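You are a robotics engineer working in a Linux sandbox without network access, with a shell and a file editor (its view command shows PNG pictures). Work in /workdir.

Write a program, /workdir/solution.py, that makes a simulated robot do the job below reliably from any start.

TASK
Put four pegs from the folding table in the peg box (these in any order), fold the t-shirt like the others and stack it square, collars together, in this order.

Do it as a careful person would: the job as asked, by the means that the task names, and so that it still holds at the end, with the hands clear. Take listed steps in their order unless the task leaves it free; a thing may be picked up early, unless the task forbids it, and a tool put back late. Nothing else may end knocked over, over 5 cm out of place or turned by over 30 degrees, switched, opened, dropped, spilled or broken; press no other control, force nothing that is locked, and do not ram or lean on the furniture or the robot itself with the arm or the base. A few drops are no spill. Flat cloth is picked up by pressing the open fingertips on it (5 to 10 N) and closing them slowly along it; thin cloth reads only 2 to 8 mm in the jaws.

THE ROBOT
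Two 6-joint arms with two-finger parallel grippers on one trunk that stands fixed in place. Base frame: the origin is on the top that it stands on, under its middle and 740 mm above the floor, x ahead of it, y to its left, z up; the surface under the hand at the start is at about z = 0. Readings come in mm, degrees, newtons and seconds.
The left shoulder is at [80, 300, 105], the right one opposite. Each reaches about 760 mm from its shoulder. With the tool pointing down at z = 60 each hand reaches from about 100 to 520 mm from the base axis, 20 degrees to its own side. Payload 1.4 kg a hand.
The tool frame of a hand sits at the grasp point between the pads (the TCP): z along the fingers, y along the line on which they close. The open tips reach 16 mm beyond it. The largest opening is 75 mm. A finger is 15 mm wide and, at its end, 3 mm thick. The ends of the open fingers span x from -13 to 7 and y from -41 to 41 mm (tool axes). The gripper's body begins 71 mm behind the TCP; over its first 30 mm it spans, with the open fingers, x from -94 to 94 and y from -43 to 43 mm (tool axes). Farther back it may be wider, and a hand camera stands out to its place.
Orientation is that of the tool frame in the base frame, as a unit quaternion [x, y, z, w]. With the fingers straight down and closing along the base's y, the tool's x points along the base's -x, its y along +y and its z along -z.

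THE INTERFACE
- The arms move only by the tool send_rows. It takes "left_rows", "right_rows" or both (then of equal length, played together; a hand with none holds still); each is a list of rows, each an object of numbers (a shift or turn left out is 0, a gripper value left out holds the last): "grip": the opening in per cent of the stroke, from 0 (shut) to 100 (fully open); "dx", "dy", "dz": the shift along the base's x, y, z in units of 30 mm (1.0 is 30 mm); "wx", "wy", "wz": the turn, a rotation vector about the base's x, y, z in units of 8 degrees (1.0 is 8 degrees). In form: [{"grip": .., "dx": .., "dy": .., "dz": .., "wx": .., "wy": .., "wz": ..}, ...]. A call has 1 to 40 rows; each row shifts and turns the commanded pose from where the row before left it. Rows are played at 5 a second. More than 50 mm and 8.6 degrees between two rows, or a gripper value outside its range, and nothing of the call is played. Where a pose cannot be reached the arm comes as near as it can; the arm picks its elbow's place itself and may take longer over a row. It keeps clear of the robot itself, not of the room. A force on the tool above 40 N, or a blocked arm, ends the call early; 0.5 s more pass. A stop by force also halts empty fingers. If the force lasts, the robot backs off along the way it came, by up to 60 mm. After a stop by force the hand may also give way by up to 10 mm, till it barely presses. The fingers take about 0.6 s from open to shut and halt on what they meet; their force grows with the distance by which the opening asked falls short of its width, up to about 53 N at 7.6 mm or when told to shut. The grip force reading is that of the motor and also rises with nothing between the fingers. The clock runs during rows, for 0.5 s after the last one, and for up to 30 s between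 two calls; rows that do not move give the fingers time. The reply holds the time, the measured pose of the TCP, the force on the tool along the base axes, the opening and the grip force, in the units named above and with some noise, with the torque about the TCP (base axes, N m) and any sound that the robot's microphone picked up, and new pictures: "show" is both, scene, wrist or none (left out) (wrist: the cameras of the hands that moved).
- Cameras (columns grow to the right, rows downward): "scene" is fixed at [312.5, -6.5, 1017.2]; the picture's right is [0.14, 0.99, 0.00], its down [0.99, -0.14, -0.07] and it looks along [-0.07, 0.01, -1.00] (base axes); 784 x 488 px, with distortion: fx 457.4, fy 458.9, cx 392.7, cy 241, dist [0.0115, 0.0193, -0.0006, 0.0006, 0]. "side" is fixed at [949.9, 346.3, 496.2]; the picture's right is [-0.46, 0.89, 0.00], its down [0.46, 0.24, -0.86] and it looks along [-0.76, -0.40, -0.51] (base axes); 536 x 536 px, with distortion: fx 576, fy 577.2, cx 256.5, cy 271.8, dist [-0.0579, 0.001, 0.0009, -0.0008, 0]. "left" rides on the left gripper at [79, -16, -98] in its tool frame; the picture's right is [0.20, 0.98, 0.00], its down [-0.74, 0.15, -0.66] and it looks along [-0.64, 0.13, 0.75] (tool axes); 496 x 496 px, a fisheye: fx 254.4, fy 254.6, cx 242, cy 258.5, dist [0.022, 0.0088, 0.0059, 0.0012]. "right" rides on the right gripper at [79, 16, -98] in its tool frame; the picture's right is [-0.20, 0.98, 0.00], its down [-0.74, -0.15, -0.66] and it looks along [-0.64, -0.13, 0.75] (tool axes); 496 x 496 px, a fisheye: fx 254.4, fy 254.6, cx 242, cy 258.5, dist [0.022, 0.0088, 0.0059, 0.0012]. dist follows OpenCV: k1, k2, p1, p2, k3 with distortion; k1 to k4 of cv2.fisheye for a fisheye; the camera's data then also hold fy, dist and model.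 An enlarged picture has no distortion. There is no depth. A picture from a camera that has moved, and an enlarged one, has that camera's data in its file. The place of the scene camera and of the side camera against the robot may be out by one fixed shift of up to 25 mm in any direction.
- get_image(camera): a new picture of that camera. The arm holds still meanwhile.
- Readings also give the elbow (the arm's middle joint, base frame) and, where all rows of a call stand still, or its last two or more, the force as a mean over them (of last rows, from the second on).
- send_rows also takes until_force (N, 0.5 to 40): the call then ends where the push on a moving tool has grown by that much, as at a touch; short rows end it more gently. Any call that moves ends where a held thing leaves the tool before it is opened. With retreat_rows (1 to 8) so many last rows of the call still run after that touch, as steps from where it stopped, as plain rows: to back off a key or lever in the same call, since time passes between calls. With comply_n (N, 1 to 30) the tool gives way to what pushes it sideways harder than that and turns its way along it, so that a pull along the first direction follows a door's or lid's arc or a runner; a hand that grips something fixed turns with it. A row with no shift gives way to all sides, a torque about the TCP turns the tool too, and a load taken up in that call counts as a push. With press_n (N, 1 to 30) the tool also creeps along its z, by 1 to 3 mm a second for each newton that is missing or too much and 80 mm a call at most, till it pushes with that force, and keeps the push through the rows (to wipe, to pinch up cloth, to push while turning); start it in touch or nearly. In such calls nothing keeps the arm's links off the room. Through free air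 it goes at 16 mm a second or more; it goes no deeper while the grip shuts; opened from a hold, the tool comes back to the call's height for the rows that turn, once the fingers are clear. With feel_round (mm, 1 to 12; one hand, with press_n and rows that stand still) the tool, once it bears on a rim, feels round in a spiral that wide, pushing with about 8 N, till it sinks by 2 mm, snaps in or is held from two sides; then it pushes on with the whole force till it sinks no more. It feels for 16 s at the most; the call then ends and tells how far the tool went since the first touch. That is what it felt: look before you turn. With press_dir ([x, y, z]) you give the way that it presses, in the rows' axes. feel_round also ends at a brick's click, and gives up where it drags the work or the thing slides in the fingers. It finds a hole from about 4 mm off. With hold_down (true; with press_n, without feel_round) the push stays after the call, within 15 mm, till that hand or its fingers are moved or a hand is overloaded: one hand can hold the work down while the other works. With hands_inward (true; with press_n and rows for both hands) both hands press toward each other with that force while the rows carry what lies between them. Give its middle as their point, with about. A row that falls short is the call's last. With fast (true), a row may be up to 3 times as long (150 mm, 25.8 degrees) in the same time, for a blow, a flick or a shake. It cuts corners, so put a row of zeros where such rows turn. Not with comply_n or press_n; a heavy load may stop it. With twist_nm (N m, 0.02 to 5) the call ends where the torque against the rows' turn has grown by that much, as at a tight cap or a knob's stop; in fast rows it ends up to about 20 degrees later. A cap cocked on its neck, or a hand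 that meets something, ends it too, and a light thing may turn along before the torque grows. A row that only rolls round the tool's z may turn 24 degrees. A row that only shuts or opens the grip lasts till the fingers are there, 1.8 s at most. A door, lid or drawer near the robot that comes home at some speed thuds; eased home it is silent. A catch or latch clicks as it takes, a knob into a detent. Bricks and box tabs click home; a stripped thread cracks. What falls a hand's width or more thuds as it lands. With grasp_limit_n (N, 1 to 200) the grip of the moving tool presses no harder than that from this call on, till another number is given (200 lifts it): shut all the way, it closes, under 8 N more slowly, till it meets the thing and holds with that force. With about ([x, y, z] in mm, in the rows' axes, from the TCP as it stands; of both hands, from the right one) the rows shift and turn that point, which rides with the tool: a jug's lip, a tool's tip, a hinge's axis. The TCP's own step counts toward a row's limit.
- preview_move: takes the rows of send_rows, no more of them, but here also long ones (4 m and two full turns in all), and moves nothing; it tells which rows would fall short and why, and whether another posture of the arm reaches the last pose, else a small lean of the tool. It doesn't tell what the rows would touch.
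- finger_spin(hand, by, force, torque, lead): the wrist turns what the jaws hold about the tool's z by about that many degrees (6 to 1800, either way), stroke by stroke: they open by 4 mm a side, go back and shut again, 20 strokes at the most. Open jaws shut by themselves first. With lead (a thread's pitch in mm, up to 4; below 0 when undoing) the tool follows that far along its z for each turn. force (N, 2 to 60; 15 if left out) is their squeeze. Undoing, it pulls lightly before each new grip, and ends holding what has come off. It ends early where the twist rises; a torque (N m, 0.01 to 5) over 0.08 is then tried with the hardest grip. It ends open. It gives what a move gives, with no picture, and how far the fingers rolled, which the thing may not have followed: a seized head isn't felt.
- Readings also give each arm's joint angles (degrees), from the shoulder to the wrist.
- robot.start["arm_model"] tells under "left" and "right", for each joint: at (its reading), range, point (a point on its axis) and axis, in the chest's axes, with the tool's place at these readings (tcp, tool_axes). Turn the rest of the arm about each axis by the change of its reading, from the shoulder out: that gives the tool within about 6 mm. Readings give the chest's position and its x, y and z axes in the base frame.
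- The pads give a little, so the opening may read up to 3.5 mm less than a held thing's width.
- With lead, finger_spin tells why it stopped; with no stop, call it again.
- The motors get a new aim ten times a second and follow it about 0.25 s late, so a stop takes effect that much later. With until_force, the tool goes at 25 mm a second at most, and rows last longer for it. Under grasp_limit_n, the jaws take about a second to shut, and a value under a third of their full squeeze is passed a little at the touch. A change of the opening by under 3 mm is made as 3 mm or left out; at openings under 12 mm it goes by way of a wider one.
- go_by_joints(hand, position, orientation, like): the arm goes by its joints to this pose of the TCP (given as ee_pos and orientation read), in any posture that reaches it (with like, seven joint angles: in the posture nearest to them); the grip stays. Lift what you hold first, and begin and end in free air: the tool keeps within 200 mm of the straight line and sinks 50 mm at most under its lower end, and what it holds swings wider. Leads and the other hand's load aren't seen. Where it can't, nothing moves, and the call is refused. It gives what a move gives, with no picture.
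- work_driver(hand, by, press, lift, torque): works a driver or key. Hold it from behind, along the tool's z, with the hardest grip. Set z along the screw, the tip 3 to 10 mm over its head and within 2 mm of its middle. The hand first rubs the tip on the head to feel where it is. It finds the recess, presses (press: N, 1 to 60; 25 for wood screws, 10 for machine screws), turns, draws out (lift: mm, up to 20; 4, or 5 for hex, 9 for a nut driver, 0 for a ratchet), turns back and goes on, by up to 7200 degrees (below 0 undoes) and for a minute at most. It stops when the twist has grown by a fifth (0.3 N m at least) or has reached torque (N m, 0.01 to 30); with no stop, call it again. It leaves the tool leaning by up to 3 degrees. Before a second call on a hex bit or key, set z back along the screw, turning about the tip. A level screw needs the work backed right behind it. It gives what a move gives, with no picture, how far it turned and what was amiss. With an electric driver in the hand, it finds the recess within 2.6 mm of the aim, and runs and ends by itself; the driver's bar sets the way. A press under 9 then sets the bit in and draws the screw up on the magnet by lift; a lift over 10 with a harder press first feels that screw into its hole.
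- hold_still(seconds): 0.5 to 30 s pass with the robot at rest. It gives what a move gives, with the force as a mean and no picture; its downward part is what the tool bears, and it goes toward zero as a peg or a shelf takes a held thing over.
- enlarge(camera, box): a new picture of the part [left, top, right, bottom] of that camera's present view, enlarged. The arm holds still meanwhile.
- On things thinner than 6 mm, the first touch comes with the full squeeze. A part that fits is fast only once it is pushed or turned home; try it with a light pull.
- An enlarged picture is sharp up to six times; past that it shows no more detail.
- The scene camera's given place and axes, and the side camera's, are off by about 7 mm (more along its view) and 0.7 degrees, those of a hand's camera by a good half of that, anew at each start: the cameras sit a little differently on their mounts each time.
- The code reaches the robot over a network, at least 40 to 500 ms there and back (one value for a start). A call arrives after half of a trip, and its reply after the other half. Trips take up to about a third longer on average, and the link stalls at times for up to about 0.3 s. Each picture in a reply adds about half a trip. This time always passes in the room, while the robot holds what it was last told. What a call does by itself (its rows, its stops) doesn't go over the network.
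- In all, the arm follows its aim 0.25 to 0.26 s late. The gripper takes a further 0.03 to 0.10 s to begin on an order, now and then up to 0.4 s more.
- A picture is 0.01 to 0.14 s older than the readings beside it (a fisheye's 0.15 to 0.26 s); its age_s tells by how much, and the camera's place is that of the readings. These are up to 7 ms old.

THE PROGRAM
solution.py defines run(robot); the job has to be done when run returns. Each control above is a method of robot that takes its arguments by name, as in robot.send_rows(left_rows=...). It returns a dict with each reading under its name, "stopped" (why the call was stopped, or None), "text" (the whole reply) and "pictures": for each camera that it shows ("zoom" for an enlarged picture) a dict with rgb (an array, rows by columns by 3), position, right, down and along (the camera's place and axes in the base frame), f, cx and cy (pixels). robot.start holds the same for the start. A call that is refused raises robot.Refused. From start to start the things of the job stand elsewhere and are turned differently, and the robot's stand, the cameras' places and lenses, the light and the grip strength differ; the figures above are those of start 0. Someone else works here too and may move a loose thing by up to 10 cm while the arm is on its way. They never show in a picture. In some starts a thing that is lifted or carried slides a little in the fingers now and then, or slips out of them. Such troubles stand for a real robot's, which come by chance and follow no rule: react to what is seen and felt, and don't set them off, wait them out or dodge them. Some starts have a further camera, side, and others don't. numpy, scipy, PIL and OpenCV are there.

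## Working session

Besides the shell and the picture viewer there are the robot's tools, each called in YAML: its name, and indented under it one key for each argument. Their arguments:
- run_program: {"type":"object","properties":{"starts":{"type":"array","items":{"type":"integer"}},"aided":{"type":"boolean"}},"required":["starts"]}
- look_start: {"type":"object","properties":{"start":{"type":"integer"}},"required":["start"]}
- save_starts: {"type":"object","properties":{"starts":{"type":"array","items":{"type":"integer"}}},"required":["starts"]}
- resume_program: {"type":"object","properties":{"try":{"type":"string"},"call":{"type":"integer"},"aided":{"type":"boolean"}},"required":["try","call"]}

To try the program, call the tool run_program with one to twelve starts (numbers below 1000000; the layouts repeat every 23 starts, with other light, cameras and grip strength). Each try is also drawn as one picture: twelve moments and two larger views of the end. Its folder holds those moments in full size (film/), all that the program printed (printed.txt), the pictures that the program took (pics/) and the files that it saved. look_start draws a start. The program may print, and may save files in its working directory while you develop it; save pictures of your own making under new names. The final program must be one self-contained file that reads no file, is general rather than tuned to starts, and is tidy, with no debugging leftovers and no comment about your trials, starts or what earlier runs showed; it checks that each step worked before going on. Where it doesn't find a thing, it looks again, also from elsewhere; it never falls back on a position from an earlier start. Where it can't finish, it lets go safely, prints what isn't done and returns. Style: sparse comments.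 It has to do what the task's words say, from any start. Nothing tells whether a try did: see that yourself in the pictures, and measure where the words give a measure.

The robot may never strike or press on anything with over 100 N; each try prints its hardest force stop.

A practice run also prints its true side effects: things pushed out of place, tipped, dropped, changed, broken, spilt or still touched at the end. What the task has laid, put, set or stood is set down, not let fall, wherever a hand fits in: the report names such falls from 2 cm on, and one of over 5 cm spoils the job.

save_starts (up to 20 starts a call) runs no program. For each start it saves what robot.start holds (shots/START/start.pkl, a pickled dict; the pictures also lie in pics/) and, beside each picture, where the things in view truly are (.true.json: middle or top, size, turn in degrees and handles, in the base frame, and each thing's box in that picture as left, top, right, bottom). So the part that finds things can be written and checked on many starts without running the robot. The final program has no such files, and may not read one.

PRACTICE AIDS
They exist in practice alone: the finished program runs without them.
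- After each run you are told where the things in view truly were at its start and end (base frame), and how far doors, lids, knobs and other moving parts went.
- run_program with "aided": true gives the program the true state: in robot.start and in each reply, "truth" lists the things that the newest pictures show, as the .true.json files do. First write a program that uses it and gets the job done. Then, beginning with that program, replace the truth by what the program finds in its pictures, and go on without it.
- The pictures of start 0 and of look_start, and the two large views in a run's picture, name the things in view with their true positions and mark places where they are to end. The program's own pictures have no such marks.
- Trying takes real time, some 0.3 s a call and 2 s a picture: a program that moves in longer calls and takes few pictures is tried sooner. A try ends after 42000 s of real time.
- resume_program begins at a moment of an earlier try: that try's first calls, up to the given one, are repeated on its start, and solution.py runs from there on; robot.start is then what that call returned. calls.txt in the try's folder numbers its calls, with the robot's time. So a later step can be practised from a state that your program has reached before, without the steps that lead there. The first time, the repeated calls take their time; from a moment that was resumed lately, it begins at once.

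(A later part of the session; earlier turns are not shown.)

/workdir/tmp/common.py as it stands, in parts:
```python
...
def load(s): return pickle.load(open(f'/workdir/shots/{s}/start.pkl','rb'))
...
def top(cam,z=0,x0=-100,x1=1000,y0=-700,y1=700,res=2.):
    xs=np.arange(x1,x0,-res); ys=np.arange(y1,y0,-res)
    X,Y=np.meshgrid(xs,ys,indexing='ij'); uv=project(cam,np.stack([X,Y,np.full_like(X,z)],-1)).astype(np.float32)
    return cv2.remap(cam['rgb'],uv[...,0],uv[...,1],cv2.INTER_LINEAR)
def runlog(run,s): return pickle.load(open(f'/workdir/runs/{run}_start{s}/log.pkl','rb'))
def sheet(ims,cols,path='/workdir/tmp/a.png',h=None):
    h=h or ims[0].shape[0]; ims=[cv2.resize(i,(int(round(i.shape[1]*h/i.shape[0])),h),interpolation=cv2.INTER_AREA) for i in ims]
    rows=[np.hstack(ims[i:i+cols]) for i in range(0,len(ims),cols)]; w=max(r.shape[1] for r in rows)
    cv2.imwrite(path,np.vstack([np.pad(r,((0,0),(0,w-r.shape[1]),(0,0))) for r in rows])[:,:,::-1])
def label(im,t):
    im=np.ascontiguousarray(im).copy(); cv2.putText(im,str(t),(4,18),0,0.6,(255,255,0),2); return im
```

run_program:
  starts: [0,1,2,3,4,5,6,7]
  aided: true

```text
start 0: the program ran to its end; ended at 84 s after 127 calls; force stops 0; side effects: none; picture: runs/006_start0/film.png
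truly, at the start (base frame, mm): peg middle [189.0, 29.0, 8.0], turned 142.0 degrees; peg box inside top [347.0, -200.0, 5.0], turned 114.0 degrees; peg middle [554.0, -69.0, 8.0], turned -40.0 degrees; peg middle [578.0, 158.0, 8.0], turned -72.0 degrees; peg middle [144.0, -233.0, 8.0], turned -85.0 degrees; blue t-shirt middle [329.0, 135.0, 32.0], its own corners (two of the hem, then the upper outer ends) [[345.0, 146.0, 21.0], [324.0, 149.0, 1.0], [315.0, 74.0, 1.0], [295.0, 238.0, 7.0]], the middle of its top edge [266.0, 134.0, 1.0], 19% lying open; folded yellow t-shirt middle [452.0, 347.0, 31.0], turned 84.0 degrees; folded red t-shirt middle [442.0, 361.0, 10.0], turned 81.0 degrees; peg box middle [347.0, -200.0, 20.0], turned 114.0 degrees
truly, at the end (base frame, mm): peg middle [189.0, 29.0, 8.0], turned 142.0 degrees; peg box inside top [347.0, -200.0, 5.0], turned 114.0 degrees; peg middle [554.0, -69.0, 8.0], turned -40.0 degrees; peg middle [578.0, 158.0, 8.0], turned -72.0 degrees; peg middle [144.0, -233.0, 8.0], turned -85.0 degrees; blue t-shirt middle [329.0, 135.0, 32.0], its own corners (two of the hem, then the upper outer ends) [[345.0, 146.0, 21.0], [324.0, 149.0, 1.0], [315.0, 74.0, 1.0], [295.0, 238.0, 7.0]], the middle of its top edge [266.0, 134.0, 1.0], 19% lying open; folded yellow t-shirt middle [452.0, 347.0, 31.0], turned 84.0 degrees; folded red t-shirt middle [442.0, 361.0, 10.0], turned 81.0 degrees; peg box middle [347.0, -200.0, 20.0], turned 114.0 degrees

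start 1: the program ran to its end; ended at 60 s after 127 calls; force stops 0; side effects: none; picture: runs/006_start1/film.png
truly, at the start (base frame, mm): peg middle [186.0, -4.0, 8.0], turned -70.0 degrees; peg box inside top [407.0, -224.0, 5.0], turned 155.0 degrees; peg middle [537.0, -288.0, 8.0], turned -113.0 degrees; peg middle [237.0, -40.0, 8.0], turned -87.0 degrees; peg middle [274.0, 111.0, 8.0], turned 100.0 degrees; blue t-shirt middle [443.0, 140.0, 32.0], its own corners (two of the hem, then the upper outer ends) [[461.0, 147.0, 21.0], [441.0, 154.0, 1.0], [420.0, 81.0, 1.0], [427.0, 246.0, 7.0]], the middle of its top edge [381.0, 148.0, 1.0], 19% lying open; folded yellow t-shirt middle [358.0, 371.0, 31.0], turned 69.0 degrees; peg box middle [407.0, -224.0, 20.0], turned 155.0 degrees; folded red t-shirt middle [352.0, 378.0, 10.0], turned 66.0 degrees
truly, at the end (base frame, mm): peg middle [186.0, -4.0, 8.0], turned -70.0 degrees; peg box inside top [407.0, -224.0, 5.0], turned 155.0 degrees; peg middle [537.0, -288.0, 8.0], turned -113.0 degrees; peg middle [237.0, -40.0, 8.0], turned -87.0 degrees; peg middle [274.0, 111.0, 8.0], turned 100.0 degrees; blue t-shirt middle [443.0, 140.0, 32.0], its own corners (two of the hem, then the upper outer ends) [[461.0, 147.0, 21.0], [441.0, 154.0, 1.0], [420.0, 81.0, 1.0], [427.0, 246.0, 7.0]], the middle of its top edge [381.0, 148.0, 1.0], 19% lying open; folded yellow t-shirt middle [358.0, 371.0, 31.0], turned 69.0 degrees; peg box middle [407.0, -224.0, 20.0], turned 155.0 degrees; folded red t-shirt middle [352.0, 378.0, 10.0], turned 66.0 degrees

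start 2: the program ran to its end; ended at 6 s after 85 calls; force stops 0; side effects: none; picture: runs/006_start2/film.png
truly, at the start (base frame, mm): peg middle [596.0, 15.0, 8.0], turned -105.0 degrees; peg box inside top [157.0, -148.0, 5.0], turned 161.0 degrees; peg middle [453.0, -97.0, 8.0], turned 24.0 degrees; peg middle [353.0, -66.0, 8.0], turned 59.0 degrees; peg middle [515.0, -178.0, 8.0], turned 97.0 degrees; blue t-shirt middle [387.0, 179.0, 32.0], its own corners (two of the hem, then the upper outer ends) [[401.0, 193.0, 21.0], [380.0, 191.0, 1.0], [391.0, 116.0, 1.0], [327.0, 268.0, 7.0]], the middle of its top edge [328.0, 160.0, 1.0], 19% lying open; folded yellow t-shirt middle [491.0, 451.0, 31.0], turned 87.0 degrees; folded red t-shirt middle [482.0, 463.0, 10.0], turned 84.0 degrees; peg box middle [157.0, -148.0, 20.0], turned 161.0 degrees
truly, at the end (base frame, mm): peg middle [596.0, 15.0, 8.0], turned -105.0 degrees; peg box inside top [157.0, -148.0, 5.0], turned 161.0 degrees; peg middle [453.0, -97.0, 8.0], turned 24.0 degrees; peg middle [353.0, -66.0, 8.0], turned 59.0 degrees; peg middle [515.0, -178.0, 8.0], turned 97.0 degrees; blue t-shirt middle [387.0, 179.0, 32.0], its own corners (two of the hem, then the upper outer ends) [[401.0, 193.0, 21.0], [380.0, 191.0, 1.0], [391.0, 116.0, 1.0], [327.0, 268.0, 7.0]], the middle of its top edge [328.0, 160.0, 1.0], 19% lying open; folded yellow t-shirt middle [491.0, 451.0, 31.0], turned 87.0 degrees; folded red t-shirt middle [482.0, 463.0, 10.0], turned 84.0 degrees; peg box middle [157.0, -148.0, 20.0], turned 161.0 degrees

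start 3: the program ran to its end; ended at 7 s after 85 calls; force stops 0; side effects: none; picture: runs/006_start3/film.png
truly, at the start (base frame, mm): peg middle [48.0, -126.0, 8.0], turned -125.0 degrees; peg box inside top [529.0, -313.0, 5.0], turned 118.0 degrees; peg middle [446.0, -174.0, 8.0], turned 176.0 degrees; peg middle [359.0, -321.0, 8.0], turned -109.0 degrees; peg middle [598.0, 89.0, 8.0], turned -99.0 degrees; blue t-shirt middle [323.0, 28.0, 32.0], its own corners (two of the hem, then the upper outer ends) [[342.0, 33.0, 21.0], [323.0, 42.0, 1.0], [294.0, -28.0, 1.0], [318.0, 135.0, 7.0]], the middle of its top edge [262.0, 42.0, 1.0], 19% lying open; folded yellow t-shirt middle [361.0, 296.0, 31.0], turned 74.0 degrees; folded red t-shirt middle [354.0, 307.0, 10.0], turned 72.0 degrees; peg box middle [529.0, -313.0, 20.0], turned 118.0 degrees
truly, at the end (base frame, mm): peg middle [48.0, -126.0, 8.0], turned -125.0 degrees; peg box inside top [529.0, -313.0, 5.0], turned 118.0 degrees; peg middle [446.0, -174.0, 8.0], turned 176.0 degrees; peg middle [359.0, -321.0, 8.0], turned -109.0 degrees; peg middle [598.0, 89.0, 8.0], turned -99.0 degrees; blue t-shirt middle [323.0, 28.0, 32.0], its own corners (two of the hem, then the upper outer ends) [[342.0, 33.0, 21.0], [323.0, 42.0, 1.0], [294.0, -28.0, 1.0], [318.0, 135.0, 7.0]], the middle of its top edge [262.0, 42.0, 1.0], 19% lying open; folded yellow t-shirt middle [361.0, 296.0, 31.0], turned 74.0 degrees; folded red t-shirt middle [354.0, 307.0, 10.0], turned 72.0 degrees; peg box middle [529.0, -313.0, 20.0], turned 118.0 degrees

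start 4: the program ran to its end; ended at 10 s after 85 calls; force stops 0; side effects: none; picture: runs/006_start4/film.png
truly, at the start (base frame, mm): peg middle [287.0, -275.0, 8.0], turned 127.0 degrees; peg box inside top [248.0, 8.0, 5.0], turned 121.0 degrees; peg middle [490.0, -218.0, 8.0], turned -20.0 degrees; peg middle [422.0, 99.0, 8.0], turned -76.0 degrees; peg middle [391.0, -265.0, 8.0], turned -149.0 degrees; blue t-shirt middle [465.0, -107.0, 33.0], its own corners (two of the hem, then the upper outer ends) [[474.0, -125.0, 21.0], [479.0, -104.0, 1.0], [405.0, -90.0, 1.0], [569.0, -79.0, 7.0]], the middle of its top edge [467.0, -44.0, 1.0], 20% lying open; peg box middle [248.0, 8.0, 20.0], turned 121.0 degrees; folded yellow t-shirt middle [681.0, -121.0, 31.0], turned -20.0 degrees; folded red t-shirt middle [689.0, -115.0, 10.0], turned -23.0 degrees
truly, at the end (base frame, mm): peg middle [287.0, -275.0, 8.0], turned 127.0 degrees; peg box inside top [248.0, 8.0, 5.0], turned 121.0 degrees; peg middle [490.0, -218.0, 8.0], turned -20.0 degrees; peg middle [422.0, 99.0, 8.0], turned -76.0 degrees; peg middle [391.0, -265.0, 8.0], turned -149.0 degrees; blue t-shirt middle [465.0, -107.0, 33.0], its own corners (two of the hem, then the upper outer ends) [[474.0, -125.0, 21.0], [479.0, -104.0, 1.0], [405.0, -90.0, 1.0], [569.0, -79.0, 7.0]], the middle of its top edge [467.0, -44.0, 1.0], 20% lying open; peg box middle [248.0, 8.0, 20.0], turned 121.0 degrees; folded yellow t-shirt middle [681.0, -121.0, 31.0], turned -20.0 degrees; folded red t-shirt middle [689.0, -115.0, 10.0], turned -23.0 degrees

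start 5: the program ran to its end; ended at 18 s after 85 calls; force stops 0; side effects: none; picture: runs/006_start5/film.png
truly, at the start (base frame, mm): peg middle [302.0, -5.0, 8.0], turned -169.0 degrees; peg box inside top [544.0, -144.0, 5.0], turned 160.0 degrees; peg middle [138.0, -190.0, 8.0], turned 138.0 degrees; peg middle [201.0, 66.0, 8.0], turned 107.0 degrees; peg middle [354.0, -173.0, 8.0], turned -58.0 degrees; blue t-shirt middle [414.0, 150.0, 32.0], its own corners (two of the hem, then the upper outer ends) [[433.0, 151.0, 21.0], [416.0, 165.0, 1.0], [373.0, 102.0, 1.0], [430.0, 256.0, 7.0]], the middle of its top edge [357.0, 177.0, 1.0], 20% lying open; folded yellow t-shirt middle [424.0, 407.0, 31.0], turned 108.0 degrees; folded red t-shirt middle [411.0, 407.0, 10.0], turned 106.0 degrees; peg box middle [544.0, -144.0, 20.0], turned 160.0 degrees
truly, at the end (base frame, mm): peg middle [302.0, -5.0, 8.0], turned -169.0 degrees; peg box inside top [544.0, -144.0, 5.0], turned 160.0 degrees; peg middle [138.0, -190.0, 8.0], turned 138.0 degrees; peg middle [201.0, 66.0, 8.0], turned 107.0 degrees; peg middle [354.0, -173.0, 8.0], turned -58.0 degrees; blue t-shirt middle [414.0, 150.0, 32.0], its own corners (two of the hem, then the upper outer ends) [[433.0, 151.0, 21.0], [416.0, 165.0, 1.0], [373.0, 102.0, 1.0], [430.0, 256.0, 7.0]], the middle of its top edge [357.0, 177.0, 1.0], 20% lying open; folded yellow t-shirt middle [424.0, 407.0, 31.0], turned 108.0 degrees; folded red t-shirt middle [411.0, 407.0, 10.0], turned 106.0 degrees; peg box middle [544.0, -144.0, 20.0], turned 160.0 degrees

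start 6: the program ran to its end; ended at 20 s after 85 calls; force stops 0; side effects: none; picture: runs/006_start6/film.png
truly, at the start (base frame, mm): peg middle [481.0, -453.0, 8.0], turned -8.0 degrees; peg box inside top [330.0, -231.0, 5.0], turned -18.0 degrees; peg middle [535.0, -223.0, 8.0], turned -99.0 degrees; peg middle [570.0, -400.0, 8.0], turned -8.0 degrees; peg middle [287.0, -455.0, 8.0], turned 75.0 degrees; blue t-shirt middle [365.0, -1.0, 32.0], its own corners (two of the hem, then the upper outer ends) [[385.0, 1.0, 21.0], [367.0, 14.0, 1.0], [327.0, -51.0, 1.0], [377.0, 106.0, 7.0]], the middle of its top edge [307.0, 24.0, 1.0], 20% lying open; folded yellow t-shirt middle [395.0, 228.0, 31.0], turned 97.0 degrees; folded red t-shirt middle [381.0, 230.0, 10.0], turned 94.0 degrees; peg box middle [330.0, -231.0, 20.0], turned -18.0 degrees
truly, at the end (base frame, mm): peg middle [481.0, -453.0, 8.0], turned -8.0 degrees; peg box inside top [330.0, -231.0, 5.0], turned -18.0 degrees; peg middle [535.0, -223.0, 8.0], turned -99.0 degrees; peg middle [570.0, -400.0, 8.0], turned -8.0 degrees; peg middle [287.0, -455.0, 8.0], turned 75.0 degrees; blue t-shirt middle [365.0, -1.0, 32.0], its own corners (two of the hem, then the upper outer ends) [[385.0, 1.0, 21.0], [367.0, 14.0, 1.0], [327.0, -51.0, 1.0], [377.0, 106.0, 7.0]], the middle of its top edge [307.0, 24.0, 1.0], 20% lying open; folded yellow t-shirt middle [395.0, 228.0, 31.0], turned 97.0 degrees; folded red t-shirt middle [381.0, 230.0, 10.0], turned 94.0 degrees

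start 7: the program ran to its end; ended at 14 s after 85 calls; force stops 0; side effects: none; picture: runs/006_start7/film.png
truly, at the start (base frame, mm): peg middle [214.0, -38.0, 8.0], turned -163.0 degrees; peg box inside top [325.0, -224.0, 5.0], turned -10.0 degrees; peg middle [546.0, 54.0, 8.0], turned -114.0 degrees; peg middle [175.0, -221.0, 8.0], turned 77.0 degrees; peg middle [485.0, -95.0, 8.0], turned -164.0 degrees; blue t-shirt middle [358.0, 107.0, 32.0], its own corners (two of the hem, then the upper outer ends) [[374.0, 118.0, 21.0], [353.0, 120.0, 1.0], [347.0, 45.0, 1.0], [319.0, 207.0, 7.0]], the middle of its top edge [296.0, 101.0, 1.0], 20% lying open; peg box middle [325.0, -224.0, 20.0], turned -10.0 degrees; folded yellow t-shirt middle [416.0, 447.0, 31.0], turned 90.0 degrees; folded red t-shirt middle [405.0, 455.0, 10.0], turned 88.0 degrees
truly, at the end (base frame, mm): peg middle [214.0, -38.0, 8.0], turned -163.0 degrees; peg box inside top [325.0, -224.0, 5.0], turned -10.0 degrees; peg middle [546.0, 54.0, 8.0], turned -114.0 degrees; peg middle [175.0, -221.0, 8.0], turned 77.0 degrees; peg middle [485.0, -95.0, 8.0], turned -164.0 degrees; blue t-shirt middle [358.0, 107.0, 32.0], its own corners (two of the hem, then the upper outer ends) [[374.0, 118.0, 21.0], [353.0, 120.0, 1.0], [347.0, 45.0, 1.0], [319.0, 207.0, 7.0]], the middle of its top edge [296.0, 101.0, 1.0], 20% lying open; peg box middle [325.0, -224.0, 20.0], turned -10.0 degrees; folded yellow t-shirt middle [416.0, 447.0, 31.0], turned 90.0 degrees; folded red t-shirt middle [405.0, 455.0, 10.0], turned 88.0 degrees
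```

```bash
cd /workdir; grep timing runs/006_start0/log.txt; python3 - <<'E'
import pickle,re,collections
D=[x for s in range(8) for x in pickle.load(open(f'runs/006_start{s}/prev.pkl','rb'))]
print(D[3][:5],{k:str(v)[:700] for k,v in D[3][5].items()})
E
```

```text
timing nothing 1 1.1 35.0 0.1
timing one 1 1.3 0.0 41.3
timing one+2still 3 1.7 0.0 41.1
timing step0.1 4 1.6 0.0 40.9
timing step0.3 4 1.8 0.0 40.7
timing step0.6 4 1.8 0.0 41.1
timing step1.1 4 1.7 0.0 41.0
timing step2.1 4 1.6 0.0 40.6
timing stepstill 4 1.9 0.0 41.2
timing turn 4 1.7 0.0 40.4
timing limit45 1 2.0 0.0 30.6
timing limit45 move 2 1.3 5.5 0.0
timing limit25 1 2.5 0.0 11.0
timing lifted 1 1.4 0.0 40.8
('left', -50, 60, -70, -20) {'stopped': 'None', 'text': "left hand would fall short: row 23, 24, 25, 26 (row 23: the arm would meet the robot's body; short by 4.0 mm and 0.0 degrees; no clear posture reaches the last pose from here)", 'left hand would fall short': "row 23, 24, 25, 26 (row 23: the arm would meet the robot's body; short by 4.0 mm and 0.0 degrees; no clear posture reaches the last pose from here)", 'truth': "[{'name': 'peg', 'centre': [189.0, 29.0, 8.0], 'size': [80.0, 16.0, 16.0], 'yaw': 142.0, 'tilt': 0, 'foot_top_z': [0.0, 16.0]}, {'name': 'peg box inside', 'top': [347.0, -200.0, 5.0], 'size': [124.0, 84.0], 'yaw': 114.0}, {'name': 'peg', 'centre': [554.0, -69.0, 8.0], 'size': [80.0, 16.0, 16.0], 'yaw': -40.0, 'tilt': 0, 'foot_top_z': [0.0, 16.0]}, {'name': 'peg', 'centre': [578.0, 158.0, 8.0], 'size': [80.0, 16.0, 16.0], 'yaw': -72.0, 'tilt': 0, 'foot_top_z': [0.0, 16.0]}, {'name': 'peg', 'centre': [144.0, -233.0, 8.0], 'size': [80.0, 16.0, 16.0], 'yaw': -85.0, 'tilt': 0, 'foot_top_z': [0.0, 16.0]}, {'name': 'blue t-shirt', 'centre': [329.0, 135.0, 32.0], 'corners': [[425.0,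 62.0, 3.0], [401", 'pictures': '{}'}
```

```bash
cd /workdir && cat > tmp/prev.py <<'E'
import pickle,re,collections,numpy as np
D=[x for s in range(8) for x in pickle.load(open(f'/workdir/runs/006_start{s}/prev.pkl','rb'))]
T={}
for h,az,z,ry,lean,t in D:
    m=re.search(r'fall short: row ([\d, ]+)\(row (\d+): ([^;]*);',t['text'])
    if not m: T[h,az,z,ry,lean]=(40,'.' if 'refused' not in t['text'] else 'R',[]); continue
    rows=[int(x) for x in m[1].replace(',',' ').split()]; why=m[3]
    T[h,az,z,ry,lean]=(290-10*(int(m[2])-2),'b' if 'body' in why else why[6] if why.startswith('joint') else 'o' if 'other' in why else 's',rows)
if __name__=='__main__':
  for z in (16,60,150,300):
    for lean in (-20,0,20):
        print(f'z{z} l{lean}'.ljust(10),' | '.join(' '.join(f"{T[h,az,z,ry,lean][0]}{T[h,az,z,ry,lean][1]}".rjust(4) for ry in (-100,-70,-35,0,35,70,100)) for h,az in (('left',0),('right',0),('right',30),('right',60))))
E
python3 tmp/prev.py
```

```text
z16 l-20   100b  90b  50b 120b 100b  90b 100b | 100b  90b  50b 120b 100b 100b 100b | 100b  90b  50b 120b 100b 100b 110b | 130b 110b  70b 120b 120b 130b 140b
z16 l0     120b 100b  80b 160b 140b 120b 120b | 120b 120b  90b 160b 140b 120b 120b | 120b 120b  80b 160b 140b 120b 140b | 150b 120b  90b 160b 140b 150b 160b
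z16 l20    130b 120b 130b 190b 170b 110b 130b | 130b 120b 130b 190b 170b 110b 130b | 130b 120b 130b 190b 170b 140b 170b | 170b 120b 130b 190b 170b 170b 190b
z60 l-20    60b 100b  70b  90b  80b  60b 100b | 100b 100b  70b  90b  80b 100b 100b | 100b 100b  70b 100b  90b 100b 100b | 130b 110b  90b 110b 130b 130b 120b
z60 l0     120b 120b  80b 140b 120b  90b 120b | 120b 120b  80b 140b 120b 120b 120b | 120b 120b  80b 140b 120b 120b 120b | 130b 120b  80b 140b 130b 130b 130b
z60 l20    150b 140b 100b 180b 170b 140b 140b | 150b 140b 100b 180b 170b 140b 140b | 150b 140b 100b 190b 170b 140b 150b | 150b 140b 100b 190b 170b 140b 150b
z150 l-20  2904 2904 2904 2904 2904 2904 2904 | 2904 2904 2904 2904 2904 2904 2904 | 2904 2904 2904 2904 2904 2904 2904 | 2904 2904 2904 2904 2904 2904 2904
z150 l0    1404 1204 1004  904 1004 1204 1404 | 1404 1204 1004  904 1004 1204 1404 | 1404 1204 1004  904 1004 1204 1404 | 1404 1204 1004  904 1004 1204 1404
z150 l20    904  90b  70b  504  70b  804  904 |  904  90b  70b  504  70b  804  904 | 1004  90b  70b  504  70b  804  904 | 1004  90b  70b  504  70b  804 1004
z300 l-20  2904 2904 2904 2904 2904 2904 2904 | 2904 2904 2904 2904 2904 2904 2904 | 2904 2904 2904 2904 2904 2904 2904 | 2904 2904 2904 2904 2904 2904 2904
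z300 l0    2904 2904 2904 2904 2904 2904 2904 | 2904 2904 2904 2904 2904 2904 2904 | 2904 2904 2904 2904 2904 2904 2904 | 2904 2904 2904 2904 2904 2904 2904
z300 l20   2904 2904 2904 2904 2904 2904 2904 | 2904 2904 2904 2904 2904 2904 2904 | 2904 2904 2904 2904 2904 2904 2904 | 2904 2904 2904 2904 2904 2904 2904
```

```bash
cd /workdir && python3 - <<'E'
import sys; sys.path.insert(0,'tmp')
from common import *
ims=[]
for s in (0,2,3,5,6,7,9,11,13,14,16,21):
    st,log=runlog('005',s)
    T=[t for n,kw,r in log for t in (r.get('truth') or []) if 'yellow' in t['name']]+[t for t in st['truth'] if 'yellow' in t['name']]
    c=T[0]['centre']
    sc=[r['pictures']['scene'] for n,kw,r in log if 'scene' in (r.get('pictures') or {})][-1]
    ims.append(label(top(sc,42,c[0]-180,c[0]+180,c[1]-180,c[1]+180,1.2),s))
sheet(ims,6,h=300)
E
```

```text
(no output)
```

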